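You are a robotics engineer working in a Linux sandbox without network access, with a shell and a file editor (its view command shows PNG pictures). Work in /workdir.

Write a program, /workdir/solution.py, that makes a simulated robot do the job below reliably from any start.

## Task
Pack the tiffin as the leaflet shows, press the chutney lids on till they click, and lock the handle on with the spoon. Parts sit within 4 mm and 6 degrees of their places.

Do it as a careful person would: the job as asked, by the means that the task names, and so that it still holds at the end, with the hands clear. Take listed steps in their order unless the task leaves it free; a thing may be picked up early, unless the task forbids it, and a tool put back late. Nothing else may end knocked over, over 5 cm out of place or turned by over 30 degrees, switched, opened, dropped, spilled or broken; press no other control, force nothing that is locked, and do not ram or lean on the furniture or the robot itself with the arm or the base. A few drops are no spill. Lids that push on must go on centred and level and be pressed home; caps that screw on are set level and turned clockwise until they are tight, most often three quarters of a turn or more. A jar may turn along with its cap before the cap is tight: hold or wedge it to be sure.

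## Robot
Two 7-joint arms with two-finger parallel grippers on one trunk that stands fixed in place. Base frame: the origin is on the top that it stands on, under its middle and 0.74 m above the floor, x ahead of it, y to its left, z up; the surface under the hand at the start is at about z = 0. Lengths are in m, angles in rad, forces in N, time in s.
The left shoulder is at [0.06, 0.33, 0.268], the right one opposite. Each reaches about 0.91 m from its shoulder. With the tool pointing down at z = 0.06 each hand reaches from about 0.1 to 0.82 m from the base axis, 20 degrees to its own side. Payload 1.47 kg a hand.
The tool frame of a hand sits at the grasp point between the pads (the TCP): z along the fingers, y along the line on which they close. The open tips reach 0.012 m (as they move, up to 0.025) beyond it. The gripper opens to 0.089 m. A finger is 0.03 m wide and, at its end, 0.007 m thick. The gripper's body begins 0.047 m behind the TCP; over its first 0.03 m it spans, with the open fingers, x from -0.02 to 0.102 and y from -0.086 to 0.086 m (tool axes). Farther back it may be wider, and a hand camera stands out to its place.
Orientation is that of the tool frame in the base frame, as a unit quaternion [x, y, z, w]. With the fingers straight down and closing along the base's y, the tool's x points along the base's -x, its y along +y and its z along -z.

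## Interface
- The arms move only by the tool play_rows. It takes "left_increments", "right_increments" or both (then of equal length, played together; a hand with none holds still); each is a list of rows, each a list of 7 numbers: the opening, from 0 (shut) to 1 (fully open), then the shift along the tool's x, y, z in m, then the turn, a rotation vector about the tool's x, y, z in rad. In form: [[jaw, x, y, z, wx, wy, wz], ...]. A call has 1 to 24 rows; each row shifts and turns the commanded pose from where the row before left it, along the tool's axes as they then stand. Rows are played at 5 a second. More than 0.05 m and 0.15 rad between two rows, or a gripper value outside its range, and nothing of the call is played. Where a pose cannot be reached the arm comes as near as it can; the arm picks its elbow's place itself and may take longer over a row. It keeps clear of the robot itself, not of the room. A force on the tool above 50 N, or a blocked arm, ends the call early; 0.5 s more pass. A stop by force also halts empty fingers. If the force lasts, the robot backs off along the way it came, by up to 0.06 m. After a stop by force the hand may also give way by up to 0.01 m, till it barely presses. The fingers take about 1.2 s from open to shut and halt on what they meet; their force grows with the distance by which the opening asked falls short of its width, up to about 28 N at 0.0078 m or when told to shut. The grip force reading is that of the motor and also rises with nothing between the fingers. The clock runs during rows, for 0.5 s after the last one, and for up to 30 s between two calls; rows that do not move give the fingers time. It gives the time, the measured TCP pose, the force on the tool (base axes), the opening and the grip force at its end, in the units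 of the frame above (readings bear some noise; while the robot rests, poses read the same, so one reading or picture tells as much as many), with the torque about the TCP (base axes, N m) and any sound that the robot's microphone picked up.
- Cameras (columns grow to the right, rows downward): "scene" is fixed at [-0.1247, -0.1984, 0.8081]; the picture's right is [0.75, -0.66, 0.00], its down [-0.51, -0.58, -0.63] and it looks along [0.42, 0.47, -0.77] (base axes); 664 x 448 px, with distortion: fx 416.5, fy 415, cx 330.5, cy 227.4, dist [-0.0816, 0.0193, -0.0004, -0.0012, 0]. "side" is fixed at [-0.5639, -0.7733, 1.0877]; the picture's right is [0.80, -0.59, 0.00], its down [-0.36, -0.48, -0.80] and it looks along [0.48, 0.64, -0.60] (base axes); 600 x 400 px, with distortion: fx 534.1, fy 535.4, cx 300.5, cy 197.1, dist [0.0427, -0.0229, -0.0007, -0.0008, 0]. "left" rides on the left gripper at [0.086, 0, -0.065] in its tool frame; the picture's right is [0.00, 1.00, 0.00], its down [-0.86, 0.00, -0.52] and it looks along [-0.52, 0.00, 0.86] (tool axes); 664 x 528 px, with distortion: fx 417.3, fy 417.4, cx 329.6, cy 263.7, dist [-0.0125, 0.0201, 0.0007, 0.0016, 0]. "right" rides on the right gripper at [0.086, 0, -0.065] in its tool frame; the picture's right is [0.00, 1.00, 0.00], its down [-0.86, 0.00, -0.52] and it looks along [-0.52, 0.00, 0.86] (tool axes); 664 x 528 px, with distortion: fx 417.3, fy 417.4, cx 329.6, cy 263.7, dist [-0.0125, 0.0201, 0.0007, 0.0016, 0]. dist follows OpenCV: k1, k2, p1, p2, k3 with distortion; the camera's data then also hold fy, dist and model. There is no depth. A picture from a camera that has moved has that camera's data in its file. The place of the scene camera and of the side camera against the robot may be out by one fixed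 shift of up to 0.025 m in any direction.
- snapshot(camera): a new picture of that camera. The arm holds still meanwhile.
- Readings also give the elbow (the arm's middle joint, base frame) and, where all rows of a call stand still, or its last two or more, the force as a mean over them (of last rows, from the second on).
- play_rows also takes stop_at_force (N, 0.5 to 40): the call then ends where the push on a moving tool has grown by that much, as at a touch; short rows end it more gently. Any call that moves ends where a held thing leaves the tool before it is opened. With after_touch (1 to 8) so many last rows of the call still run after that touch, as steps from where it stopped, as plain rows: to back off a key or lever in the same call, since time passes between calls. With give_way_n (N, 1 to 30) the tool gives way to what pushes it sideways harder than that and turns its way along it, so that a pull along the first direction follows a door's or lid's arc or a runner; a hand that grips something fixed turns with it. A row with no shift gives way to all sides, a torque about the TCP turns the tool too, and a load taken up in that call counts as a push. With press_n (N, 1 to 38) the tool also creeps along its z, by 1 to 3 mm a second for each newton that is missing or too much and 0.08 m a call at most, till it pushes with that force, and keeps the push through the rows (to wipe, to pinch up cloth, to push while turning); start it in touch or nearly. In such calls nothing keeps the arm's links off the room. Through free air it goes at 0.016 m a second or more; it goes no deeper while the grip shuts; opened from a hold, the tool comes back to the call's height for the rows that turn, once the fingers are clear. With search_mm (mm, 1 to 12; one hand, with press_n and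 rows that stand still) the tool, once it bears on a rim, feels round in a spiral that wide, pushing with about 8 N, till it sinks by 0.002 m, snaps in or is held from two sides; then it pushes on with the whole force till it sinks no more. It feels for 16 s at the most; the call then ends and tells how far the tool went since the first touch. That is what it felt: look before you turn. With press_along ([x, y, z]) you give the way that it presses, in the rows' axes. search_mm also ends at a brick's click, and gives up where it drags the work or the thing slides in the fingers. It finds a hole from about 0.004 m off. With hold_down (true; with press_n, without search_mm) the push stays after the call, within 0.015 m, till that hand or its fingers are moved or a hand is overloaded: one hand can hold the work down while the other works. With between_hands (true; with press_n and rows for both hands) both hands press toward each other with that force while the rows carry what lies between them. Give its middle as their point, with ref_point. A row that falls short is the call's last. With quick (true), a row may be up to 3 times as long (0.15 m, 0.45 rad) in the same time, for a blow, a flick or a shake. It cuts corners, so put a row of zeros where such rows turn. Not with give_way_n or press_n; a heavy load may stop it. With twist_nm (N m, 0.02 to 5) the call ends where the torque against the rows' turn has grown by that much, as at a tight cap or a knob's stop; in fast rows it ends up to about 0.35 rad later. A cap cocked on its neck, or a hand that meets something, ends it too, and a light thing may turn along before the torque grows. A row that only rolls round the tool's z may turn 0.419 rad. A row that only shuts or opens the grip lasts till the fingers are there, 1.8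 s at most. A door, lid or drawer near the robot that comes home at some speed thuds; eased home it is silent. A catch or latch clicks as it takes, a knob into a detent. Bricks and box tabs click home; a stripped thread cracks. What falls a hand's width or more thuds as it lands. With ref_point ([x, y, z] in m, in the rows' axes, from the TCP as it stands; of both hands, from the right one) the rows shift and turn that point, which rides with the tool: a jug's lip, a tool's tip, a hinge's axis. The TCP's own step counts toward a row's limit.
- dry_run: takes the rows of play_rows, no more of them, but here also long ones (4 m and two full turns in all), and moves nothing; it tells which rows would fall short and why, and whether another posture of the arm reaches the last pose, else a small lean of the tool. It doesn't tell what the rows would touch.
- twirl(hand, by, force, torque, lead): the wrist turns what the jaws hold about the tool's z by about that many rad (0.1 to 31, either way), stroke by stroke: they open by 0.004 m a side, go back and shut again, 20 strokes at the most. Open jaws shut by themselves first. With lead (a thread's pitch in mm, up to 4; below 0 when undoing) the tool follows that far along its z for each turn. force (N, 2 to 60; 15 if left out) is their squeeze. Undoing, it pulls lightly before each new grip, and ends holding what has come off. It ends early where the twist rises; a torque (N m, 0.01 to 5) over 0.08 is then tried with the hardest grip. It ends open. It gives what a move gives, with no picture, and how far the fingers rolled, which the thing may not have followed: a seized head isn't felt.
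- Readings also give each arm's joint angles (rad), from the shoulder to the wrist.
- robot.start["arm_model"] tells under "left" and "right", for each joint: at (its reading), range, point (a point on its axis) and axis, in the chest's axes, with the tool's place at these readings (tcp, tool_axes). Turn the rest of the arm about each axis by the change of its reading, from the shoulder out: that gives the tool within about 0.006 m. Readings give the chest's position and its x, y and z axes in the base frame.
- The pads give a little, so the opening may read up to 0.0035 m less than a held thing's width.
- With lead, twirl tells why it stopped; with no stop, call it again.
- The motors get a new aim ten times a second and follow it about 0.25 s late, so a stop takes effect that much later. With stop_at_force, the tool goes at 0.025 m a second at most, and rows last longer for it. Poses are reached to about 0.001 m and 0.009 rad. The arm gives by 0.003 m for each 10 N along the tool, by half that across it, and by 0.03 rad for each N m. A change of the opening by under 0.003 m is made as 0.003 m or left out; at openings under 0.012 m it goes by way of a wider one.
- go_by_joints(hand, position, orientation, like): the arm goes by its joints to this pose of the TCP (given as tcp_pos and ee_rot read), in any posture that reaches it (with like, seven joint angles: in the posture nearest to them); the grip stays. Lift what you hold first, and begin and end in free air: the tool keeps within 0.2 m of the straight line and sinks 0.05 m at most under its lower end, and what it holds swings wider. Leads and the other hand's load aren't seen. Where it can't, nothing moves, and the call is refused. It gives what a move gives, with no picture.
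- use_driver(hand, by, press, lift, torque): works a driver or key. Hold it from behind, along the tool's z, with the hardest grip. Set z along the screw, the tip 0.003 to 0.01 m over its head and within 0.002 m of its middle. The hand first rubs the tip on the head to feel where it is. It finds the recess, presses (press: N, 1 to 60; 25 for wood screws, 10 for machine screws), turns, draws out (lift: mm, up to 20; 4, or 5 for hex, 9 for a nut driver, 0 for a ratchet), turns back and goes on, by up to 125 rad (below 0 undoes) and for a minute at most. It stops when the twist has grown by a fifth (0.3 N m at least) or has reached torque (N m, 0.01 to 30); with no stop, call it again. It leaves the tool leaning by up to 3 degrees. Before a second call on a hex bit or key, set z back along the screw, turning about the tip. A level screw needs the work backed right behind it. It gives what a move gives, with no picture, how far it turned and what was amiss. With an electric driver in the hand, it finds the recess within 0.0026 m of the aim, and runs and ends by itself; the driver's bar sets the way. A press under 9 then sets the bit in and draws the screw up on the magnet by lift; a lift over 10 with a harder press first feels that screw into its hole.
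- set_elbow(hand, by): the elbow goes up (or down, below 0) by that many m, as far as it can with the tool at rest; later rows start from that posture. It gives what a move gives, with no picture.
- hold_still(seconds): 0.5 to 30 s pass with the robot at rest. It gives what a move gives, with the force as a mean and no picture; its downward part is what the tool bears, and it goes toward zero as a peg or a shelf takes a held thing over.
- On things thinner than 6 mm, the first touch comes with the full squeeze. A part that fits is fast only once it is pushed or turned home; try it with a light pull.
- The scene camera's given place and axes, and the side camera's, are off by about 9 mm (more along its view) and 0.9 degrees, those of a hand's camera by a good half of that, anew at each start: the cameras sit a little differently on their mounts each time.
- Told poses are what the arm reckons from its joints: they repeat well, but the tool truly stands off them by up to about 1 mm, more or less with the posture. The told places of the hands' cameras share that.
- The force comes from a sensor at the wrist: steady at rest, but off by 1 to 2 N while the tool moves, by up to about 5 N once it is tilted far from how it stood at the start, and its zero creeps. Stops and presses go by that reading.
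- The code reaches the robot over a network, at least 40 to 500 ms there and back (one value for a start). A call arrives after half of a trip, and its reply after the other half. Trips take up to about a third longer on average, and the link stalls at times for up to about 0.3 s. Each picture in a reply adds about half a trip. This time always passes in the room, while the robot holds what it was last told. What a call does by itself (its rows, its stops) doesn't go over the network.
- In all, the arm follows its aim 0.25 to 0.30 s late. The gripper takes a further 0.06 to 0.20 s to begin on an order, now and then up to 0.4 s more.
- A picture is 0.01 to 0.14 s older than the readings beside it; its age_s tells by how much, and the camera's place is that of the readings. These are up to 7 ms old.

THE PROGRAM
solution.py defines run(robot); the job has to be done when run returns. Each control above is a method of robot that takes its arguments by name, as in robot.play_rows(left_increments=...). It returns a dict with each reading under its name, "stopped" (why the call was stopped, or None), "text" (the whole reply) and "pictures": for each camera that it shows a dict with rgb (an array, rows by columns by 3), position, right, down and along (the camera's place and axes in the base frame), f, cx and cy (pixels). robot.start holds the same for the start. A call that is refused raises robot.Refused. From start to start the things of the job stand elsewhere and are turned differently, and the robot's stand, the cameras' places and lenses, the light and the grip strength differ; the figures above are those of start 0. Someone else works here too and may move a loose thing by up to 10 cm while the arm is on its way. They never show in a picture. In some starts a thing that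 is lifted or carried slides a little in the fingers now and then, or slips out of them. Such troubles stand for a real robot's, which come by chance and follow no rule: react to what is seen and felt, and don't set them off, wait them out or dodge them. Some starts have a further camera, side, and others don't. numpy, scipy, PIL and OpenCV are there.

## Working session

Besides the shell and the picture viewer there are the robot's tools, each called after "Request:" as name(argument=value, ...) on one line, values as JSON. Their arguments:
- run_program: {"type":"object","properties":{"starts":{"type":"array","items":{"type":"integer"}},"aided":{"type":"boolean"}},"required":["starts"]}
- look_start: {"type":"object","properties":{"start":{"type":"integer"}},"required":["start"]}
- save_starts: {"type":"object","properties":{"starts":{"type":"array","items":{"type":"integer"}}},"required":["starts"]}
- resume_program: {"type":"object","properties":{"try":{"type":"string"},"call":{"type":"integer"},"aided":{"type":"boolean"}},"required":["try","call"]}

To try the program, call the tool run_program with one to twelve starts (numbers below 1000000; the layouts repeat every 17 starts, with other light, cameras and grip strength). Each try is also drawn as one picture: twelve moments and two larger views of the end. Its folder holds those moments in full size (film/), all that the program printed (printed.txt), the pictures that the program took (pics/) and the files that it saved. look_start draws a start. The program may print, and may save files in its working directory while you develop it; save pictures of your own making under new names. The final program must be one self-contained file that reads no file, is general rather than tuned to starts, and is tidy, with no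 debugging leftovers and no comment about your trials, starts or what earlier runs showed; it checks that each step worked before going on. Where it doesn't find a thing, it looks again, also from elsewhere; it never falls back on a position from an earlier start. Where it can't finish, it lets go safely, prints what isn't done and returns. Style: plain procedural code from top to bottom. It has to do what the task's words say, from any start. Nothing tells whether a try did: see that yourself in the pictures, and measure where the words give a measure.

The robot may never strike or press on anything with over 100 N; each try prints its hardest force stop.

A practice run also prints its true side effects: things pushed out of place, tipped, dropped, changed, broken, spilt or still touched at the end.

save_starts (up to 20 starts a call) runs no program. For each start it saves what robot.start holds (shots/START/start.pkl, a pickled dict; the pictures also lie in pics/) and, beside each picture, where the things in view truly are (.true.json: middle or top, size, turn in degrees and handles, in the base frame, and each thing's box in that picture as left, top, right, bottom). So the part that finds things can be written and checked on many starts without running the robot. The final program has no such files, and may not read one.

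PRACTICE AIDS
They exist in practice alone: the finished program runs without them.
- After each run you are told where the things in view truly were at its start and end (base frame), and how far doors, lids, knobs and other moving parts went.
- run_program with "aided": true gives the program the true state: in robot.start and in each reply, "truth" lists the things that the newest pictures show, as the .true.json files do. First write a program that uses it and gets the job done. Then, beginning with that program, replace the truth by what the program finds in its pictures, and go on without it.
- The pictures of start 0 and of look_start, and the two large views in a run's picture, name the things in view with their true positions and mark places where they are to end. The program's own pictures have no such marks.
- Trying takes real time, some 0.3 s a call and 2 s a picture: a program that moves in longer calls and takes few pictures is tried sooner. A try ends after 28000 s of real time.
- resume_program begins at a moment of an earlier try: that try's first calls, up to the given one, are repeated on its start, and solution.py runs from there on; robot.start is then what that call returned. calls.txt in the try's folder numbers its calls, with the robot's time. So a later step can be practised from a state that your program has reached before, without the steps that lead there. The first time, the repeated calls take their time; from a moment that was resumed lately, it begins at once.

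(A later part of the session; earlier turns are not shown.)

```bash
cd /workdir && cat src/m9*.py
```

```text
# ---------------------------------------------------------------- keeping track of the parts

def past_the_uprights(picture):
    return masked(picture, [moved(state["parts"]["carrier"]["pose"], upright * MM) for upright in UPRIGHTS])


def past_the_leaflets(picture):
    faces = [[(foot + z * np.tan(STAND_LEAN), y, z) for y in (low + 0.012, high - 0.012) for z in (0, STAND_TOP)]
             for foot, low, high in state["room"]["leaflets"]]
    return masked(picture, np.array(faces))


def past_the_stack(part, pictures):
    """The pictures without what the stack's wall and uprights hide of a part."""
    carrier, top = state["parts"]["carrier"], top_vessel()
    walls = [] if top is carrier or top is part else [(top["pose"], top["form"]["top"] - MM)]
    return [dict(picture if part is carrier else past_the_uprights(picture), walls=walls) for picture in pictures]


def locate(part, pictures, shift, rise=0.0, least=0.35):
    """A standing part's pose, or None if the pictures do not show it near its known place."""
    form, views = part["form"], past_the_stack(part, pictures)
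    edged = [by_colour(view) for view in views] if part["packed"] and part["kind"] in FOOD else views
    empty_carrier = part["kind"] == "carrier" and part is top_vessel()
    pose = fit_turn(form, part["pose"], views) if empty_carrier and len(views) > 1 else part["pose"]
    pose = fit(form, pose, edged, level_spread(form, shift, rise), at(*pose[:3, 3]))
    score = edge_score(form, pose, edged)
    if part["tint"] != "steel" or not part["packed"]:
        score *= min(1, 2.5 * tint_score(form, part["tint"], pose, views))
    note("track", part["name"], round(score, 2), "moved", (untwist(inverse(part["pose"]) @ pose) * 1000).round(1), "true", off_truth(part, pose), state["tag"])  #DBG
    return pose if score > least else None


def track(part, pictures, shift, rise=0.0):
    """Brings a standing part's pose up to date; False if it is not there."""
    pose = locate(part, pictures, shift, rise)
    if pose is not None:
        relocate(part, pose)
    return pose is not None


def look_at(hand, spot, distance, headings):
    """A picture of a spot from near each of some headings."""
    pictures = []
    for wanted in headings:
        near = wanted + np.array([0, 25, -25, 50, -50, 75, -75]) * DEG
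        pictures += look_from(hand, [eye_on(spot, distance + more, heading, pitch)
                                     for more, pitch in ((0, 0), (0.05, 0), (0.05, 0.25), (0.05, -0.3)) for heading in near])
    return pictures


def seek_on_seats(part, pictures):
    """Sees whether a lost part has fallen onto its seat; food may also have fallen onto the free seat of its like."""
    for twin in known_parts():
        if not twin["packed"] and (twin is part or twin["kind"] == part["kind"] in FOOD):
            shift = (1.5 if part["tint"] == "steel" else 4.5) * MM
            pose = locate(dict(part, pose=seat_of(twin), packed=True), pictures, shift, least=0.53)
            if pose is not None and right_way_round(part["kind"], pose, past_the_stack(part, pictures))[2, 2] > 0:
                part["place"], twin["place"] = twin["place"], part["place"]
                part.update(pose=pose, packed=True, lost=False, tries=0)
                return


def inspect_stack(hand):
    """Measures the carrier and what lies open in it from two sides, and searches for whatever is missing."""
    carrier = state["parts"]["carrier"]
    take_over(hand)
    for _ in range(3):
        state["tag"] = "inspect"  #DBG
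        sides = yaw_of(carrier["pose"]) + np.array([90, -90]) * DEG
        sides = sorted(sides, key=lambda side: np.cos(side - yaw_of(tool_now(hand))))
        pictures = look_at(hand, moved(carrier["pose"], (0, 0, 0.07)), 0.255, sides)
        for part in known_parts():
            if part["lost"]:
                seek_on_seats(part, pictures)
        top = top_vessel()
        if track(carrier, pictures, 1.5 * MM, 0.7 * MM) and (top is carrier or track(top, pictures, 1.5 * MM, 0.7 * MM)):
            break
        find_again(top, hand)
    else:
        return False
    state["measured by"] = hand
    lidded = [part["host"] for part in open_parts()]
    for part in open_parts():
        if part["name"] in lidded:
            continue
        shift, rise = (1.5 if part["tint"] == "steel" else 3) * MM, 0.7 * MM * (part["host"] != top["name"])
        if not (track(part, pictures, shift, rise) or track(part, pictures, 7 * MM)):
            part.update(packed=False, lost=True)
        elif part["kind"] == "lid":
            state["parts"][part["host"]]["pose"] = part["pose"] @ inverse(part["place"])
    return all(find_again(part, hand) for part in known_parts() if part["lost"])


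def sightings_of(part, pictures, box):
    """Sightings of a lost part within a box on the table, or in the stack."""
    top = top_vessel()
    if part is top:
        return detect(part["kind"], part["tint"], pictures, box, part["pose"][2, 3], 6)
    seat, steel = seat_of(part)[2, 3], part["tint"] == "steel"
    levels = np.arange(seat, UPRIGHT_TOP, 9 * MM) if steel else np.arange(top["pose"][2, 3] + 6 * MM, seat + 0.028, 8 * MM)
    places = [(box, floor, 6) for floor in {0, RESTS_AT.get(part["kind"], 0)}]
    places += [(box_round(top["pose"], 0.04), floor, 1 if steel else 4) for floor in levels]
    others = [other for other in known_parts((part["name"],)) if not other["packed"]] + open_parts() + [top]
    others = [other for other in others if (other["tint"] == "steel") == steel and other["kind"] != "carrier"]
    views = past_the_stack(part, map(past_the_leaflets, pictures))
    sightings = [sighting for place in places for sighting in detect(part["kind"], part["tint"], views, *place, fallen=True)]
    return [(score, pose) for score, pose in sightings
            if (steel and tilt_of(pose) > 4 * DEG) or not overlaps(part["kind"], pose, others)]


def find_again(part, hand):
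    """Looks for a part that is not where it was: round its last place, then all over, then round the best sighting."""
    last, room, carrier = part["pose"], state["room"], state["parts"]["carrier"]
    state["tag"] = "search"  #DBG
    pose = last
    for phase, least in enumerate((0.6, 0.7, 0.54, 0.7, 0.5)):
        if phase % 2:
            pictures = [picture for side in (OTHER[hand], hand) for picture in survey(side, phase + 1)]
            box = (0.0, room["front"], room["left"] - 1.15, room["left"])
        else:
            pictures = look_at(hand, pose[:3, 3], 0.36, yaw_of(tool_now(hand)) + np.array([180, 90, 0, -90]) * DEG)
            box = box_round(pose, 0.14)
        score, pose = max(sightings_of(part, pictures, box), key=lambda sighting: sighting[0], default=(0, last))
        note("search", part["name"], phase, round(score, 2), pose[:3, 3], round(tilt_of(pose) / DEG), off_truth(part, pose), level=int(score < least))  #DBG
        if score > least:
            if part is top_vessel():
                pose = pose @ at(yaw=np.pi * (pose[:3, 0] @ last[:3, 0] < 0))
                part, pose = carrier, pose @ inverse(last) @ carrier["pose"]
            relocate(part, pose)
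            part["lost"] = False
            claim_room()
            return True
    return False


# ---------------------------------------------------------------- picking up and setting down

def take_over(hand):
    state["at work"] = hand
    return park(OTHER[hand])


def go_empty(hand, joints):
    """Travels to a posture with an empty hand; one that cannot be reached is left out of later plans."""
    arrived = travel(hand, joints)
    if not arrived:
        state["refused"].append((hand, joints))
    return arrived


def within_reach(hand, tools):
    """Whether the robot would let the tool glide from where it is through some poses."""
    poses = [state["aim"][hand]] + tools
    rows = [[state["jaw"][hand] / FULL_OPEN, *untwist(inverse(a) @ b)] for a, b in zip(poses, poses[1:])]
    possible = "fall short" not in call("dry_run", **{hand + "_increments": rows})["text"]
    if not possible:
        state["refused"].append((hand, joints_now(hand)))
    return possible


def rehearse(part, plan):
    """Goes a plan's way backward with the empty hand, so that it meets with no refusal once it holds the part."""
    hand, seat = plan["hand"], target_of(part, plan)
    route = find_route(hand, plan["over_part"], plan["over_seat"], plan["laden"], surroundings(hand, (part["name"],)),
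                       rides_level(part))
    if not route:
        note("no laden route", part["name"], level=0)  #DBG
        state["refused"] += [(hand, plan["over_part"]), (hand, plan["over_seat"])]
        return False
    plan["route"] = [plan["over_part"]] + route
    set_jaw(hand, plan["wide"])
    return (go_empty(hand, plan["over_seat"])
            and within_reach(hand, [pose @ plan["tool"] for pose in way_in(part, plan["tool"], seat, plan["spot"] is None)])
            and all(go_empty(hand, joints) for joints in plan["route"][-2::-1])
            and within_reach(hand, [part["pose"] @ plan["pick_turn"] @ plan["tool"]]))


def target_of(part, plan):
    return (landing_of(part) if plan["spot"] is None else plan["spot"]) @ plan["seat_turn"]


def rise_to(hand, height):
    aim = state["aim"][hand]
    return glide(hand, raised(aim, max(height - aim[2, 3], 3 * MM)))


def height_of(hand, joints):
    return joint_frames(hand, joints)[7][2, 3]


def withdraw(hand, opening, joints):
    """Opens the fingers and lifts the tool to the height that it has in a posture."""
    set_jaw(hand, opening)
    rise_to(hand, height_of(hand, joints))


def squeeze(part, plan):
    """Shuts the fingers, on food no further than it takes to bear; False if they are not on the part then."""
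    hand, soft = plan["hand"], part["kind"] in FOOD
    for notch in np.arange(5) + min(part["misses"], 2) if soft else [0]:
        set_jaw(hand, plan["loose"])
        set_jaw(hand, plan["tight"] - 0.8 * MM * notch, MM * soft)
        note("grip", state["jaw"][hand], opening_now(hand), state["now"][hand + "_grasp_force"], force_now(hand))  #DBG
        held_open = part["kind"] == "roll" or opening_now(hand) - state["jaw"][hand] > 0.5 * MM
        if held_open and state["now"][hand + "_grasp_force"] > (1 if part["kind"] == "roll" else 2.8):
            return abs(opening_now(hand) - plan["width"]) < 3 * MM
    return False


def pick_up(part, plan):
    """Looks at the part under the hand and shuts the fingers on it; False if that fails."""
    hand = plan["hand"]
    set_jaw(hand, plan["wide"])
    glide(hand, raised(part["pose"] @ plan["tool"], 0.056))
    state["tag"] = "pick " + part["name"]  #DBG
    pose = locate(part, [take_picture(hand)], (1 if part["packed"] else 4) * MM)
    if pose is None:
        part["lost"] = not part["packed"]
        return False
    if not part["packed"]:
        part["pose"] = pose
    low, lead = part["pose"] @ plan["tool"], shortfall(hand)
    if glide(hand, raised(low, 0.035)) and not glide(hand, at(*(lead + shortfall(hand)) * 0.4) @ low, 2.5 * MM, 4):
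        glide(hand, raised(tool_now(hand), 1.5 * MM))
    high = (tool_now(hand) - low)[2, 3]
    note("pick miss", ((tool_now(hand) - low)[:3, 3] * 1000).round(1))  #DBG
    plan["gripped"] = inverse(raised(low, high)) @ part["pose"]
    if high < 3.5 * MM and squeeze(part, plan):
        return True
    state["refused"].append((hand, plan["over_part"]))
    return False


def pick_up_steadied(laddu, plan):
    """Picks a laddu up, having let it go just over its plate a few times first.

    So it rolls onto its steady side there and not in the tin, and it shows to which side it settles when let go.
    """
    hand = plan["hand"]
    laddu["pose"] = raised(laddu["pose"], min(RESTS_AT["laddu"] - laddu["pose"][2, 3], 0))
    for releases in range(7):
        before = laddu["pose"]
        if releases:
            glide(hand, raised(state["aim"][hand], drop_of(laddu, plan["tool"])))
        if not pick_up(laddu, plan):
            return False
        if releases >= 3 and apart(before, laddu["pose"]) < 4.3 * MM:
            plan["seat_turn"] = plan["seat_turn"] @ at(y=-0.85 * (inverse(before) @ laddu["pose"])[1, 3])
            break
    return True


def held_form(part, hand):
    """A part's shape in the fingers, which squash a roll."""
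    form = part["form"]
    return dict(form, bodies=[form["bodies"][0] * (1, opening_now(hand) / 0.028, 1)]) if part["kind"] == "roll" else form


def pinch_of(tool):
    """A level frame in the middle of the pads, with y along the line on which they close."""
    return tool @ frame((0, 0, 0.015), rot_y(-np.arcsin(tool[2, 0])))


def fit_held(form, picture, held, play):
    """The score and the pose in the tool frame with which a picture shows a held part, within some play of a pose."""
    tool = picture["tool"]
    pose = fit(form, tool @ held, [picture], np.multiply(play, [MM] * 3 + [DEG] * 3), pinch_of(tool))
    return edge_score(form, pose, [picture]), inverse(tool) @ pose


def fit_gripped(part, plan, picture):
    play = PLAY_IN_GRIP.get(part["kind"], PLAY_IN_GRIP["tin"])
    return fit_held(held_form(part, plan["hand"]), picture, plan["gripped"], play)[1]


def take_stock(part, plan):
    """Notes how a part looks in the fingers when it has just been lifted."""
    picture = take_picture(plan["hand"])
    plan["seen"], plan["form"] = fit_gripped(part, plan, picture), held_form(part, plan["hand"])
    if part["tint"] == "steel":
        plan["form"] = as_seen(plan["form"], picture["tool"] @ plan["seen"], picture)


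def measure_hold(part, plan):
    """Finds out how a part sits in the fingers. Gives the picture past the part, or None if they have lost it."""
    hand, form, before = plan["hand"], plan["form"], plan["seen"]
    state["tag"] = "hold " + part["name"]  #DBG
    picture = take_picture(hand)
    view, tool = past_the_uprights(picture) if part["kind"] in THREADED else picture, picture["tool"]
    still_score = fit_held(form, view, before, [0.15] * 6)[0]
    slid_score, slid = fit_held(form, view, before, SLIDE_IN_GRIP)
    pinch = inverse(tool) @ pinch_of(tool)
    shift, turn = np.linalg.norm(untwist(inverse(pinch) @ slid @ inverse(before) @ pinch).reshape(2, 3), axis=1)
    note("hold", part["name"], round(still_score, 2), round(slid_score, 2), "slid", (untwist(inverse(pinch) @ slid @ inverse(before) @ pinch) * 1000).round(1), "true", off_truth(part, picture["tool"] @ plan["gripped"]), opening_now(hand))  #DBG
    if abs(opening_now(hand) - plan["width"]) > 3.3 * MM or part["tint"] != "steel" and max(still_score, slid_score) < 0.33:
        return None
    if slid_score > max(still_score + 0.1, 0.42) and (shift > 1.6 * MM or turn > 1.15 * DEG):
        note("SLID", part["name"], level=0)  #DBG
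        plan["seen"], plan["gripped"] = slid, slid @ inverse(before) @ plan["gripped"]
    plan["held"] = fit_gripped(part, plan, view) if part["kind"] in ("spoon", "pot", "lid") else plan["gripped"]
    return masked(picture, hulls_of(part["kind"], tool @ plan["seen"]))
< truncated lines 305-327 >
...l(travel(hand, joints, part["name"], plan["laden"]) for joints in plan["route"][1:]):
        return False
    if part["kind"] == "spoon" and plan["spot"] is None:
        return thread_spoon(part, plan)
    for _ in range(2):
        if lower(part, plan):
            return True
        rise_to(hand, height_of(hand, plan["over_seat"]))
    return False


def put_back(part, plan):
    """Returns a part that could not be seated to where it was taken from, or else sets it down where the hand is."""
    hand, slipped_at = plan["hand"], state["slipped at"]
    if opening_now(hand) > plan["width"] - 3.3 * MM:
        low = raised(part["pose"], 0.01 if part["kind"] in FOOD else -3 * MM) @ inverse(plan["held"])
        if not (travel(hand, plan["over_part"], part["name"], plan["laden"]) and glide(hand, raised(low, 0.04), stop=4)):
            low = raised(state["aim"][hand], (low - state["aim"][hand])[2, 3])
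        glide(hand, low, MM, 2)
    if slipped_at is not None:
        part["pose"] = at(*(slipped_at @ plan["held"])[:2, 3])
    part["lost"] = True
    withdraw(hand, plan["loose"], plan["over_part"])


def set_down(part, plan):
    """Feels a held part down onto its seat; where it catches on the way, it is tried again a little to each side."""
    hand, final, steel, lead = plan["hand"], plan["spot"] is None, part["tint"] == "steel", np.zeros(3)
    for aside in HOPS:
        drop = drop_of(part, inverse(plan["held"])) * final
        low = at(*aside) @ tool_over_seat(part, plan, drop)
        start = (state["aim"][hand] - low)[2, 3]
        stages = [start - 3 * MM, *np.arange(start - 6 * MM, 0.02, -0.019)] if steel else []
        for height in [height for height in stages + [0.016, 0.013, 0.010] if height < start - 2 * MM]:
            if not glide(hand, at(*lead) @ raised(low, height), (0.8 if steel else 3) * MM, 2.2):
                break
            # The arm stops a little beside its aim, so the aim is made to lead by as much.
            lead += 0.6 * (raised(low, height) - tool_now(hand))[:3, 3]
        else:
            glide(hand, at(*lead) @ raised(low, 0 if drop else -3.5 * MM), (1.2 if drop else 0.6) * MM, 2)
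        short = (tool_now(hand) - low)[2, 3]
        note("lowered", part["name"], (aside * 1000).round(1), round(short * 1000, 1), "at", ((tool_now(hand) - low)[:2, 3] * 1000).round(1), "lead", (lead * 1000).round(1), force_now(hand), state["now"][hand + "_torque"])  #DBG
        if steel and measure_hold(part, plan) is None:
            break
        # A tin that hangs on an upright may turn in the fingers instead of stopping them.
        tilt = tilt_of(inverse(target_of(part, plan)) @ tool_now(hand) @ plan["held"])
        if short < (9 if not final else 2.8 if steel else 4.5) * MM and tilt < 4 * DEG:
            return True
        glide(hand, raised(state["aim"][hand], 0.011 + 0.07 * tilt), 2 * MM)
    return False


def lower(part, plan):
    """Lowers a held part onto its seat; False if it is lost or stopped on the way."""
    hand = plan["hand"]
    height = (state["aim"][hand] - tool_over_seat(part, plan, 0))[2, 3]
    for height in [height] + [0.047] * bool(part["tint"] != "steel" and height > 0.06):
        if not (glide(hand, tool_over_seat(part, plan, height)) and take_aim(part, plan)
                and glide(hand, tool_over_seat(part, plan, height))):
            return False
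    return set_down(part, plan)


def shift_over(part, hand):
    """Takes a gripped part the last few millimetres to its seat. A laddu tends to roll, so every other time it is lifted."""
    start, lifted = tool_now(hand), part["kind"] == "laddu" and part["tries"] % 2 == 1
    lift = (2.2 if lifted else 0.5) * MM
    goal = at(*offset_of(part), lift) @ start
    if lifted:
        glide(hand, raised(start, lift), 0.7 * MM, 2.5)
    if glide(hand, goal, 0.7 * MM, 2.5):
        glide(hand, at(*shortfall(hand)[:2] * 0.7, 0.5 * MM - lift) @ goal, 0.7 * MM, 2.5)


def move_part(part, plan):
    """Carries a plan out. What is packed already is only shifted, except for a lid that would not click."""
    hand = plan["hand"]
    part["pose"] = part["pose"] @ plan["pick_turn"]
    rolls_on = part["kind"] == "laddu" and plan["spot"] is None and part["pose"][2, 3] < 0.01
    if not (pick_up_steadied if rolls_on else pick_up)(part, plan):
        withdraw(hand, plan["wide"], plan["over_part"])
        return
    if part["packed"] and part["kind"] != "lid":
        shift_over(part, hand)
    elif deliver(part, plan):
        part["tries"] = 0
    else:
        state["tag"] = "failed"; take_picture(plan["hand"]); note("FAILED", part["name"], off_truth(part, seat_of(part)), level=0)  #DBG
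        put_back(part, plan)
        part["misses"] += 1
        return
    withdraw(hand, plan["loose"], plan["over_seat"])
    part.update(pose=target_of(part, dict(plan, seat_turn=at())), packed=plan["spot"] is None)
    state["refused"] = state["refused"][-4:]


def clicked():
    return any("snap" in sound or "click" in sound for sound in state["heard"])


def press_lid(lid, hand):
    """Presses on the lid that the shut fingers touch, harder step by step, until it clicks."""
    aim, here, free, give = state["aim"][hand], tool_now(hand), force_now(hand), np.zeros(2)
    for _ in range(18):
        drift, push = (tool_now(hand) - here)[:3, 3], force_now(hand) - free
        note("press", push, (drift * 1000).round(1), (untwist(inverse(here) @ tool_now(hand))[3:] / DEG).round(1))  #DBG
        if clicked() or push[2] > 39 or drift[2] < -5 * MM:
            break
        # The loaded arm bends sideways as well; the aim leads against that, so that the pot is not dragged.
        error = drift[:2] - 0.15 * MM * push[:2]
        give += 0.4 * error
        if not urge(hand, (*(-give - 0.7 * error), -2.3 * MM)):
            break
    urge(hand, (raised(aim, 3 * MM) - state["aim"][hand])[:3, 3], 8)
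    if clicked():
        lid.update(fast=True, tries=0)


def drag(part, hand, way):
    """Bears lightly on the part that the shut fingers touch, and draws it along a level way."""
    goal, free = tool_now(hand)[:2, 3] + way, force_now(hand)
    for _ in range(6):
        if (force_now(hand) - free)[2] < 1.3:
            urge(hand, (0, 0, -(0.4 if part["kind"] == "laddu" else 0.8) * MM))
            note("bear", force_now(hand) - free)  #DBG
    for _ in range(4):
        rest = 0.7 * (goal - tool_now(hand)[:2, 3])
        rows = 3 + int(np.linalg.norm(rest) / (2 * MM))
        if not urge(hand, (*rest, 0), rows, stop_at_force=4 if part["kind"] in FOOD else 14):
            return
        note("drag", ((goal - tool_now(hand)[:2, 3]) * 1000).round(1), force_now(hand))  #DBG
    urge(hand, (*-shortfall(hand)[:2], 0), 2)


def push_roll(roll, hand):
    """Pushes a roll in to its goal with the back of the finger that stands between it and the tin's wall."""
    start, goal = state["aim"][hand], goal_of(roll)
    for _ in range(2):
        beside = moved(inverse(goal), tool_now(hand)[:3, 3])[1]
        way = np.sign(beside) * (26.4 * MM + opening_now(hand) / 2) - beside
        note("push", round(way * 1000, 1), force_now(hand))  #DBG
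        if way * beside > 0 or not glide(hand, at(*way * goal[:3, 1]) @ state["aim"][hand], 0.7 * MM, 2):
            break
    glide(hand, start, 2 * MM)


def touch(part, plan):
    """Carries out a plan to press, push or drag a part; False if the hand does not get there."""
    hand, low = plan["hand"], plan["low"]
    set_jaw(hand, plan["wide"])
    if not (go_empty(hand, plan["over_part"]) and within_reach(hand, [low])):
        return False
    if glide(hand, raised(low, 0.016), 3 * MM, 4):
        low = at(*shortfall(hand)) @ low
        if plan["deed"] == "push":
            if glide(hand, low, 1.5 * MM, 2.5):
                push_roll(part, hand)
        elif not (glide(hand, raised(low, 4 * MM), 0.7 * MM, 2.5) and glide(hand, raised(low, -5 * MM), 0.4 * MM, 2)):
            if plan["deed"] == "press":
                press_lid(part, hand)
            else:
                drag(part, hand, plan["way"])
                part.update(pose=at(*plan["way"]) @ part["pose"], lost=not part["packed"])
    rise_to(hand, height_of(hand, plan["over_part"]))
    return True


def is_seated(part):
    """Whether a part is packed and needs no setting right; the more often that was tried, the more is let pass."""
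    if not (part["packed"] and part["fast"]):
        return False
    lidded = part["name"] in [other["host"] for other in open_parts()]
    movable = part["kind"] in FOOD + ("pot", "lid", "spoon") and not lidded
    return not movable or error_of(part) < (2.3 + 0.12 * part["tries"]) * MM


def try_to_seat(part):
    """Makes one attempt at getting a part to its place; False if there is no way left to try."""
    for _ in range(20):
        plan = choose_plan(part)
        note("plan", part["name"], round(plan["cost"], 1), plan.get("hand"), plan.get("over_part"), plan.get("over_seat"), plan.get("spot") is not None)  #DBG
        if plan["cost"] == np.inf:
            break
        if state["measured by"] != plan["hand"] and plan["spot"] is None:
            if not inspect_stack(plan["hand"]):
                break
        elif "low" in plan:
            if take_over(plan["hand"]) and touch(part, plan):
                return True
        elif take_over(plan["hand"]) and rehearse(part, plan):
            state["heard"] = []
            move_part(part, plan)
            return True
    return False


def thread_spoon(part, plan):
    """Slides the held spoon through both uprights; where its tip butts, it is tried a little higher or lower."""
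    def tool_at(out, up=1.5 * MM):
        return seat_of(part) @ at(out, 0, up) @ inverse(plan["held"])

    hand = plan["hand"]
    for out in (SPOON_RUN, SPOON_RUN - 4 * MM):
        if not (glide(hand, tool_at(out, 12 * MM), stop=3) and take_aim(part, plan)):
            return False
    for face in (0.0645, -0.0615):
        out, measured = face + 0.094 - part["place"][0, 3], plan["held"]
        for droop, swerve in [(0.3, 0), (1.8, 0), (-1.2, 0), (3.3, 0), (-2.7, 0), (4.8, 0), (6.3, 0), (2, 3), (2, -3)]:
            plan["held"] = measured @ BOWL @ twist(np.array([0, 0, 0, 0, -droop, swerve]) / 167) @ inverse(BOWL)
            glide(hand, tool_at(out + 3 * MM), 4 * MM, 4)
            through = glide(hand, tool_at(out - 9 * MM), 0.8 * MM, 1.5)
            note("poke", face, droop, swerve, through, force_now(hand), off_truth(part, tool_now(hand) @ plan["held"]))  #DBG
            if through:
                break
            glide(hand, at(*seat_of(part)[:3, 0] * 6 * MM) @ state["aim"][hand])
        else:
            glide(hand, tool_at(SPOON_RUN + 4 * MM))
            return False
    glide(hand, tool_at(0, 0.5 * MM), MM, 2)
    return True


def pack(part):
    """Takes a part to its place and sees to it that it, and all else that lies open in the carrier, sits right."""
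    state["refused"] = []
    for _ in range(30):
        amiss = next((other for other in [part] + open_parts() if not is_seated(other)), None)
        if amiss is None:
            return True
        amiss["tries"] += 1
        if try_to_seat(amiss):
            if amiss["misses"] > 7 or not inspect_stack(state["at work"]):
                break
        elif amiss["packed"] and amiss["fast"]:
            amiss["tries"] = np.inf
            note("no way", amiss["name"], level=-1)  #DBG
        else:
            break
        note(amiss["name"], state["at work"][0], "seen", (-seat_of(amiss)[:2, :2].T @ offset_of(amiss) * 1000).round(1), "true", true_in_carrier(amiss), level=0)  #DBG
    return False


def settle():
    """Gives the laddus time to roll on before the cover hides them, and sets them right if they do."""
    for _ in range(4):
        last = open_parts()[-1]
        for _ in range(3):
            call("hold_still", seconds=30)
        if not inspect_stack(state["at work"]):
            return False
        if all(map(is_seated, open_parts())):
            break
        if not pack(last):
            return False
    return True


def choose_spoon_side():
    """Turns the carrier's frame so that the spoon goes in from the end that is easier to reach."""
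    parts = state["parts"]
    carrier, spoon, costs = parts["carrier"], parts["spoon"], []
    state["parts"] = {"carrier": carrier, "spoon": spoon}
    for _ in range(2):
        carrier["pose"] = carrier["pose"] @ at(yaw=np.pi)
        cost = make_plan(spoon, seat_of(spoon))["cost"]
        costs.append((cost if cost < np.inf else 10 + plan_relay(spoon)["cost"], carrier["pose"]))
    carrier["pose"] = min(costs, key=lambda pair: pair[0])[1]
    state["parts"] = parts


def find_everything():
    """Measures the room, the cameras' mounts and all the parts; False if one stays missing."""
    pictures, used = look_round_the_room(), 0
    for phase in range(4):
        for hand in HANDS:
            pictures += survey(hand, phase)
            calibrate(hand, pictures)
        if find_parts(pictures[used:]):
            bare = measure_room(pictures)["bare"]
            state["room"].update(bare=bare, free=np.float32(ndimage.distance_transform_edt(bare) * ROOM_STEP))
            claim_room()
            return True
        used = len(pictures)
    return False


def pack_all(waiting):
    """Packs the waiting parts in their order and strikes each off the list, until one cannot be packed."""
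    if not find_everything():
        print("Not found:", ", ".join(name for name, part in state["parts"].items() if part["pose"] is None))
        return
    choose_spoon_side()
    while waiting and (waiting[0]["kind"] != "cover" or settle()) and pack(waiting[0]):
        waiting.pop(0)


def run(robot):
    state.clear()
    state.update({"robot": robot, "now": dict(robot.start), "refused": [], "at work": "right", "measured by": None,
                  "mount": dict.fromkeys(HANDS, np.zeros(6)), "balance": dict.fromkeys(HANDS, np.ones(3)),
                  "bias": dict.fromkeys(HANDS, np.zeros(2)),
                  "jaw": dict.fromkeys(HANDS, FULL_OPEN), "heard": [], "chance": np.random.default_rng(0)})
    state["aim"] = {hand: tool_now(hand) for hand in HANDS}
    state["parts"] = {name: {"name": name, "kind": kind, "tint": tint, "form": SHAPES[kind], "host": host,
                             "place": at(*np.multiply(place, MM)), "pose": None, "packed": kind == "carrier",
                             "fast": kind != "lid", "lost": False, "tries": 0, "misses": 0}
                      for name, kind, tint, host, place in LEAFLET}
    waiting = list(state["parts"].values())[1:]
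    pack_all(waiting)
    for hand in (state["at work"], OTHER[state["at work"]]):
        park(hand)
    waiting += [part for part in known_parts() if part["packed"] and error_of(part) > TOLERANCE]
    print("Not in place: " + ", ".join(part["name"] for part in waiting) if waiting else "The tiffin is packed and locked.")
```

```bash
cd /workdir && sed -n 300,330p src/m9_act.py; cat src/m8*.py
```

```text
    if slid_score > max(still_score + 0.1, 0.42) and (shift > 1.6 * MM or turn > 1.15 * DEG):
        note("SLID", part["name"], level=0)  #DBG
        plan["seen"], plan["gripped"] = slid, slid @ inverse(before) @ plan["gripped"]
    plan["held"] = fit_gripped(part, plan, view) if part["kind"] in ("spoon", "pot", "lid") else plan["gripped"]
    return masked(picture, hulls_of(part["kind"], tool @ plan["seen"]))


def take_aim(part, plan):
    """Measures the held part and its seat in one picture; False if either is not there."""
    picture, host = measure_hold(part, plan), state["parts"][part["host"]]
    if picture is None or plan["spot"] is not None:
        return picture is not None
    return locate(host, [picture], MM) is not None if host["kind"] == "carrier" else track(host, [picture], 0.7 * MM)


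def tool_over_seat(part, plan, height):
    """The tool pose that holds a part that far over its seat."""
    return raised(target_of(part, plan), height) @ inverse(plan["held"])


def deliver(part, plan):
    """Lifts a gripped part, carries it along the plan's route and seats it; False if it is lost or stopped on the way."""
    hand = plan["hand"]
    state["slipped at"], part["packed"], plan["held"] = None, False, plan["gripped"]
    glide(hand, raised(state["aim"][hand], 6 * MM))
    take_stock(part, plan)
    rise_to(hand, height_of(hand, plan["over_part"]))
    if not all(travel(hand, joints, part["name"], plan["laden"]) for joints in plan["route"][1:]):
        return False
    if part["kind"] == "spoon" and plan["spot"] is None:
        return thread_spoon(part, plan)


# ---------------------------------------------------------------- choosing grips

def grip(tools, wide, tight, width, loose, lowest=0.0, spare=()):
    """How a kind of part is handled (lengths in mm).

    tools: tool poses in the part's frame; wide, tight, loose: the openings with which it is approached, held
    and let go; width: what the jaws read on it; lowest: how high the dividers keep the TCP over its seat;
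    spare: more tool poses, good only for taking it from an awkward spot to a better one.
    """
    return {"tools": tools, "wide": wide * MM, "tight": tight * MM, "width": width * MM, "loose": loose * MM,
            "lowest": lowest * MM, "spare": list(spare)}


def rim_grips(height):
    return [at(yaw=turn * DEG) @ tool_down(0, 57.35 * MM, height * MM, heading)
            for turn in (0, 15, -15, 30, -30, 50, -50) for heading in (0, np.pi)]


def middle_grips(height, shifts, pitch=0):
    """Grips across a part's middle, shifted along the pads, and pitched about the fingertips."""
    return [tool_down(0, 0, (height - 24) * MM, 0, pitch * DEG) @ at(shift * MM, 0, -24 * MM) for shift in shifts]


def leaning_grips(height, along=6):
    """Grips that take a part's middle with the end of the pads, and keep their low corner at some height."""
    return [tool_down(0, 0, (height + (15 - along) * abs(np.sin(pitch)) + 7 * np.cos(pitch)) * MM, 0, pitch)
            @ at(-np.sign(pitch) * along * MM, 0, -17 * MM) for pitch in np.array([25, 38, -52]) * DEG]


def turning_grips(kind, leaning, straight):
    """Grips for a pot or lid however it lies. The leaning ones let it be given a quarter turn."""
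    over, aside = (inverse(tipped(SHAPES[kind], tilt)) for tilt in (np.pi, np.pi / 2))
    tools = leaning + [aside @ tool for tool in middle_grips(35, [0])]
    return tools + [over @ tool for tool in tools + straight]


BOWL = at(73 * MM, 0, 4.5 * MM)
GRIPS = {
    "two-part tin": grip(rim_grips(53), 25, 0, 4.4, 16),
    "four-part tin": grip(rim_grips(53), 25, 0, 4.4, 16),
    "cover": grip(rim_grips(35.5), 22, 0, 4.4, 14),
    "handle": grip([tool_down(0, 0, 56 * MM, np.pi / 2)], 36, 0, 13.6, 26),
    "spoon": grip([BOWL @ tool_down(heading=np.pi, pitch=pitch * DEG) @ at(-along * MM, 0, -depth * MM)
                   for pitch, along, depth in ((18, 0, 16), (35, 0, 16), (18, 11.5, 22))], 42, 18, 27.6, 36,
                  spare=[BOWL @ tool_down(z=21.5 * MM, heading=heading) for heading in (0, np.pi)]),
    "roll": grip(middle_grips(30.5, (0, 8, -4, -8, 16)), 42, 25.2, 24.6, 30, 36.7, leaning_grips(1.5)),
    "laddu": grip(middle_grips(36, (8, -8, 10, -10)), 48, 30, 30.7, 36, 44.2, leaning_grips(4.5)),
    "packed laddu": grip(middle_grips(44.2, (6, -6, 10, -10)), 32.3, 27, 27, 32.3),
    "packed pot": grip(middle_grips(44.5, (-2, 2)), 44, 34.5, 38.8, 44),
    "pot": grip(middle_grips(38, (-2, 2)) + middle_grips(39, (-5, 0), 12) + middle_grips(41, (-6, -3), 28),
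                54, 34.5, 38.3, 44, spare=turning_grips("pot", leaning_grips(4, 1), middle_grips(40, (-3, 3)))),
    "lid": grip(middle_grips(26.5, (-3, 3)) + middle_grips(27, (-7, -3), 12) + middle_grips(27.5, (-12, -11), 28),
                58, 38, 44.8, 50, spare=turning_grips("lid", leaning_grips(1.8, 5), middle_grips(26.5, (-3, 3)))),
}
# The opening with which the fingertips bear on a part, and the points at which they may (mm).
TOUCH_POINTS = {"roll": (0, [(0, 0, 22)]), "laddu": (22, [(0, 0, 24)]), "pot": (27, [(0, 0, 28)]), "lid": (0, [(0, 0, 10)]),
                "handle": (0, [(68, 0, 3), (-68, 0, 3), (0, 0, 50)]), "spoon": (0, [(20, 0, 3), (-70, 0, 3)]),
                "lying pot": (0, [(0, 0, 39)]), "upturned pot": (0, [(0, 0, 28)]),
                "lying lid": (0, [(0, 0, 45)]), "upturned lid": (0, [(0, 0, 2)])}
SPOON_RUN = 0.152
# How far (mm, degrees) a held part may lie off its planned pose, and how far it may slide, about the middle of the pads.
PLAY_IN_GRIP = {"tin": (2, 1, 1, 1, 2, 1), "laddu": (2, 1, 1, 0, 0, 0), "roll": (2, 1, 1, 0, 2, 1),
                "pot": (2, 1, 0.7, 0.3, 1, 0), "lid": (2, 1, 0.7, 0.3, 1, 0), "spoon": (0.6, 0.3, 0.2, 0.3, 1, 1)}
SLIDE_IN_GRIP = (0.8, 0.2, 3.5, 0.4, 2.5, 0.2)
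HOPS = [MM * radius * np.array([np.cos(angle), np.sin(angle)]) for radius, count in ((0, 1), (0.8, 5), (1.5, 9), (2.2, 9))
        for angle in np.arange(count) * 4 * np.pi / count]


def slab(x_from, x_to, y_from, y_to, z):
    """Points 3 mm apart or less all over a level rectangle that is given in mm."""
    sides = [np.linspace(low, high, int((high - low) / 3) + 2) for low, high in ((x_from, x_to), (y_from, y_to))]
    return np.array(list(itertools.product(*sides, [z]))) * MM


def grips_of(part):
    return GRIPS.get("packed " * part["packed"] + part["kind"], GRIPS[part["kind"]])


def hand_points(opening):
    """Points all over the underside of the gripper and its camera, in the tool frame."""
    half, tip = opening / 2 / MM, tip_reach(opening) / MM
    links = slab(-9, 9, half + 14, half + 50, tip)
    links[:, 2] -= np.interp(links[:, 1] / MM - half, (13, 19.5, 33, 50), (33, 43, 55, 72)) * MM
    corners = np.array(list(itertools.product((-15, 15), [half + 7], tip - np.arange(0, 45, 3)))) * MM
    finger = np.vstack([slab(-15, 15, half, half + 7, tip), slab(-9, 9, half + 7, half + 13, tip - 8), corners, links])
    return np.vstack([finger, finger * (1, -1, 1), slab(-23, 32, -51, 51, -47), slab(72, 106, -12, 12, -65),
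                      slab(32, 72, -5, 5, -80), slab(-55, -23, -16, 16, -80), ring(45, -100) * MM])


def crowding(points, ignore):
    """A cost for how tight it is for a hand whose underside has these points; infinite if it does not fit."""
    near = [part for part in known_parts(ignore) if np.linalg.norm(part["pose"][:2, 3] - points[0, :2]) < 0.25]
    gap = min([gap_to_part(part, points) for part in near] + [0.02])
    if min(gap, points[:, 2].min()) < 0.7 * MM:
        return np.inf
    room = state["room"]
    covered = sample(np.float32(~room["bare"]), (points[:, :2] - ROOM_BOX[::2]) / ROOM_STEP)
    unsure = (points[:, 2] < 0.02) * 3 + (points[:, 1] < room["clutter"] + 0.13) * (points[:, 2] < 0.19)
    return 0.004 / gap + (covered * unsure).sum() / 400


def turns_of(part, step):
    """The turns about its own upright after which a part is the same; a round part turns in steps."""
    return [at(yaw=yaw) for yaw in np.arange(0, 2 * np.pi - 0.01, part["form"]["period"] or step)]


def drop_of(part, tool):
    """How far over its seat a part has to be let go."""
    return max(grips_of(part)["lowest"] - tool[2, 3], 0)


def way_in(part, tool, seat, final):
    """The poses of a part from where it sets out for a seat to where it is let go."""
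    if not final:
        return [raised(seat, 0.06), seat]
    if part["kind"] == "spoon":
        return [seat @ at(SPOON_RUN + 0.004, 0, 0.015), seat @ at(SPOON_RUN), seat]
    return [raised(seat, UPRIGHT_TOP + 0.012 - seat[2, 3]), raised(seat, drop_of(part, tool))]


def pick_options(part, tool):
    """Ways (cost, turn of the part, tool poses) to take a part with a grip; under a shoulder it is not lifted high."""
    points, options, spoon = hand_points(grips_of(part)["wide"]), [], state["parts"]["spoon"]
    if part["kind"] == "lid" and gap_to_part(spoon, moved(part["pose"], ring(22 * MM, 0))) < 0:
        return options
    lifts = [(0.06, 0.5), (max(0.06, UPRIGHT_TOP + 0.012 - part["pose"][2, 3]), 0)]
    shoulders = np.array([(*place, 0.125) for place in SHOULDER.values()])
    if gap_between(part_balls(part["name"], raised(part["pose"], lifts[1][0])), shoulders) < 0:
        lifts.pop()
    for turn in turns_of(part, (5 if part["packed"] else 15) * DEG):
        low = part["pose"] @ turn @ tool
        cost = crowding(moved(low, points), (part["name"],))
        if part["packed"] and part["kind"] == "laddu":
            cost += 400 * abs(low[:3, 0] @ (seat_of(part) - part["pose"])[:3, 3])
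        options += [(cost + more, turn, [raised(low, lift), low]) for lift, more in lifts]
    return options


def place_options(part, tool, seat, final):
    """Ways (cost, turn of the seat, tool poses) to set a part down with a grip."""
    points, options = hand_points(grips_of(part)["width" if part["kind"] == "roll" else "loose"]), []
    for turn in turns_of(part, (3 if final else 15) * DEG):
        tools = [pose @ tool for pose in way_in(part, tool, seat @ turn, final)]
        cost = 0 if part["kind"] == "spoon" else crowding(moved(tools[-1], points), (part["name"],))
        options.append((cost, turn, tools))
    return options


def best_approach(hand, stance, options, tool_balls, ignore, limit):
    """The cheapest option that an arm can do for less than limit: (cost, turn, first posture)."""
    around = surroundings(hand, ignore, state["parked"][OTHER[hand]])
    best = (np.inf, None, None)
    for cost, turn, tools in sorted(options, key=lambda option: option[0]):
        if cost >= min(limit, best[0]):
            break
        for effort, joints in postures(hand, stance, tools, tool_balls, (around[0], around[1][:0])):
            if cost + effort < best[0] and clearance(hand, joints, tool_balls, around) > 4 * MM:
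                best = (cost + effort, turn, joints)
    return best


def preference(hand, stance):
    return 0.3 * (hand != state["at work"]) + 1.5 * (stance != STANCES[0])


def make_plan(part, seat, final=True):
    """The hand and the grip with which a part is best taken to a seat; the cost is infinite if there is none."""
    style, name, best = grips_of(part), part["name"], {"cost": np.inf}
    for index, tool in enumerate(style["tools"] + style["spare"] * (not final)):
        picks, places = pick_options(part, tool), place_options(part, tool, seat, final)
        laden = np.vstack([hand_balls(style["width"]), part_balls(name, inverse(tool))])
        for stance, hand in itertools.product(STANCES, HANDS):
            cost = 0.25 * (index // 2) + preference(hand, stance)
            place = best_approach(hand, stance, places, laden, (name,), best["cost"] - cost)
            pick = best_approach(hand, stance, picks, hand_balls(style["wide"]), (), min(99, best["cost"]) - cost - place[0])
            if cost + place[0] + pick[0] < best["cost"]:
                best = dict(style, cost=cost + place[0] + pick[0], hand=hand, tool=tool, laden=laden,
                            pick_turn=pick[1], over_part=pick[2], seat_turn=place[1], over_seat=place[2],
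                            spot=None if final else seat)
    return best


def touches_of(part, deed):
    """The opening and the tool poses (cost, pose) with which the fingers get at a part.

    To push a roll they straddle the tin's wall. Otherwise they bear on its top, on a pot's rim or on both sides
    of a laddu's crown; if the part is packed, over its middle. Fingers that lean do so with their low edge.
    """
    if deed == "push":
        along, side = moved(inverse(seat_of(part)), part["pose"][:3, 3])[0], np.sign(part["place"][1, 3])
        return 24 * MM, [(0, seat_of(part) @ tool_down(along, side * 45 * MM, 34 * MM, heading)) for heading in (0, np.pi)]
    kind, pose = part["kind"], part["pose"]
    if is_overturned(part):
        kind = ("lying " if tilt_of(pose) < 135 * DEG else "upturned ") + kind
        pose = at(*moved(pose, (0, 0, part["form"]["top"] / 2))[:2], lowest_of(part["kind"], pose))
    opening, points = TOUCH_POINTS[kind]
    manners = [(0, 0, 0), (12, 0, -15)] + [(0, 0, 9), (0, 0, -9)] * (opening > 0)
    if not part["packed"]:
        manners += [(28, 0, -15)] + [(0, 40, 0), (0, -40, 0)] * (opening == 0 and kind not in FOOD)
    asides = (0, 10, -10, 20, -20) if kind == "lid" and not part["packed"] else [0]
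    touches = []
    for point, (pitch, lean, along), aside, heading in itertools.product(points, manners, asides, range(0, 360, 6)):
        contact = pose @ tool_down(*np.multiply(point, MM), heading * DEG, pitch * DEG, lean * DEG)
        tool = contact @ at(along * MM, (aside - 7 * np.sign(lean)) * MM, -tip_reach(opening * MM))
        touches.append((0.1 * (abs(pitch or lean or along) + abs(aside)), tool))
    return opening * MM, touches


def plan_touch(part, deed, way=None):
    """The hand, the tool pose and the posture over it with which a part is best pressed, pushed, or dragged a level way."""
    (opening, touches), best = touches_of(part, deed), {"cost": np.inf}
    ignore = [part["name"]] + [part["host"]] * (part["packed"] and (part["kind"] == "lid" or deed == "push"))
    points = hand_points(opening)
    options = [(cost + crowding(moved(low, points), ignore), low, [raised(low, UPRIGHT_TOP + 0.04 - low[2, 3]), low])
               for cost, low in touches]
    for stance, hand in itertools.product(STANCES, HANDS):
        bias = 2 * preference(hand, stance)
        cost, low, joints = best_approach(hand, stance, options, hand_balls(opening), (), best["cost"] - bias)
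        if cost + bias < best["cost"]:
            best = {"cost": cost + bias, "hand": hand, "deed": deed, "wide": opening, "low": low, "way": way,
                    "over_part": joints, "spot": None}
    return best


def plan_setting_right(part):
    """A plan for a packed part that is not seated. A lid that will not click is put on anew."""
    if part["kind"] == "roll":
        along, outward = moved(inverse(goal_of(part)), part["pose"][:3, 3])[:2] * np.sign(part["place"][1, 3])
        plan = plan_touch(part, "push") if abs(along) < outward < 10 * MM and part["tries"] % 3 else {"cost": np.inf}
        return plan if plan["cost"] < np.inf else plan_touch(part, "drag", offset_of(part))
    if part["kind"] == "lid" and (part["fast"] or part["tries"] <= 3):
        return plan_touch(part, "drag" if part["fast"] else "press", offset_of(part))
    plan = make_plan(part, landing_of(part))
    return plan_touch(part, "drag", offset_of(part)) if plan["cost"] == np.inf and part["kind"] in ("pot", "laddu") else plan


def gaps_round(part, pose):
    """How much room a part in some pose has toward each of the other parts."""
    level = posts_of(part["kind"], pose)[:, [0, 1, 3, 2]] * (1, 1, 0, 1)
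    return np.array([gap_between(level, posts_of(other["kind"], other["pose"])[:, [0, 1, 3, 2]] * (1, 1, 0, 1))
                     for other in known_parts((part["name"],))])


def bare_round(part, pose):
    """How much bare table there is round a part in some pose."""
    posts = posts_of(part["kind"], pose)
    return (sample(state["room"]["free"], (posts[:, :2] - ROOM_BOX[::2]) / ROOM_STEP) - posts[:, 2]).min()


def plan_drawing_out(part):
    """A plan that draws a part out from between or under others, or away from a wall, to where the fingers get round it."""
    least, merits = np.minimum(gaps_round(part, part["pose"]) - MM, 2 * MM), []
    for length, angle in itertools.product((0.01, 0.02, 0.035, 0.05), np.arange(0, 360, 15) * DEG):
        way = length * np.array([np.cos(angle), np.sin(angle)])
        poses = [at(*way * share) @ part["pose"] for share in (0.1, 0.3, 0.6, 1)]
        gaps = [gaps_round(part, pose) for pose in poses]
        if np.all(gaps > least) and gaps[-1].min() > least.min() + 5 * MM:
            bare = 0 if part["kind"] in FOOD else min(bare_round(part, poses[-1]), 0.01)
            aloof = np.minimum([*gaps_to_room(*poses[-1][:3, 3]), gap_to_trunk(poses[-1])], 0.08).sum()
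            merits.append((min(gaps[-1].min(), 0.02) + 0.5 * bare + 0.25 * aloof - 0.1 * length, way))
    return plan_touch(part, "drag", max(merits, key=lambda merit: merit[0])[1]) if merits else {"cost": np.inf}


def can_be_taken(part):
    """Whether either hand can get any grip on a loose part where it lies."""
    style = grips_of(part)
    picks = [option for tool in style["tools"] + style["spare"] for option in pick_options(part, tool)]
    return any(best_approach(hand, stance, picks, hand_balls(style["wide"]), (), 99)[0] < np.inf
               for stance, hand in itertools.product(STANCES, HANDS))


def plan_relay(part, tilt=0.0):
    """A plan that sets a part down on a free spot from which it can be taken to its seat.

    If it is set down at a tilt, it only has to be possible to give it the next quarter turn there.
    """
    if not can_be_taken(part):
        return {"cost": np.inf}
    handy, tried, best = at(0.4, state["parts"]["carrier"]["pose"][1, 3] / 2), [part["pose"]], {"cost": np.inf}
    yaws = np.array([180, 135, -135, 90, -90]) * DEG if tilt else np.arange(0, part["form"]["period"] + 0.01, np.pi / 4)
    spots = [at(x, y, 0, yaw) for x in np.arange(0.2, 0.5, 0.04) for y in np.arange(-0.2, 0.45, 0.04) for yaw in yaws]
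    for spot in sorted(spots, key=lambda spot: apart(spot, handy)):
        if bare_round(part, spot) < 0.015 or gaps_round(part, spot).min() < 0.015:
            continue
        if any(apart(spot, other) < 0.05 and abs(yaw_of(spot) - yaw_of(other)) < 0.1 for other in tried):
            continue
        tried.append(spot)
        rest = spot @ tipped(part["form"], tilt)
        after = spot @ tipped(part["form"], tilt - np.pi / 2) if tilt else landing_of(part)
        onward = make_plan(dict(part, pose=rest), after, final=not tilt)["cost"]
        plan = make_plan(part, rest, final=False) if onward < best["cost"] else best
        if plan["cost"] + onward < best["cost"]:
            best = dict(plan, cost=plan["cost"] + onward)
        if len(tried) >= (4 if best["cost"] < np.inf else 30):
            break
    return best


def plan_righting(part):
    """A plan that stands an overturned pot or lid up, or else lays or draws it so that this can be done in the next steps."""
    for tilt in (0, np.pi / 2, np.pi):
        if -60 * DEG < tilt_of(part["pose"]) - tilt < 120 * DEG:
            plan = plan_relay(part, tilt)
            if plan["cost"] < np.inf:
                return plan
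    return plan_drawing_out(part)


def choose_plan(part):
    """The next thing to do about a part that is not seated.

    A packed one is pressed or shifted. For a loose one that cannot be taken straight to its seat, one just
    like it is taken; failing that, it is first set down somewhere better, or drawn out into the open.
    """
    if part["packed"]:
        return plan_setting_right(part)
    if is_overturned(part):
        return plan_righting(part)
    plan = make_plan(part, landing_of(part))
    for twin in known_parts((part["name"],)):
        if plan["cost"] == np.inf and not twin["packed"] and (twin["kind"], twin["tint"]) == (part["kind"], part["tint"]):
            part["pose"], twin["pose"] = twin["pose"], part["pose"]
            plan = make_plan(part, landing_of(part))
    if plan["cost"] == np.inf or len(state["refused"]) > 8:
        plan = min(plan, plan_relay(part), key=lambda choice: choice["cost"])
    return plan_drawing_out(part) if plan["cost"] == np.inf and part["kind"] not in VESSELS else plan
```

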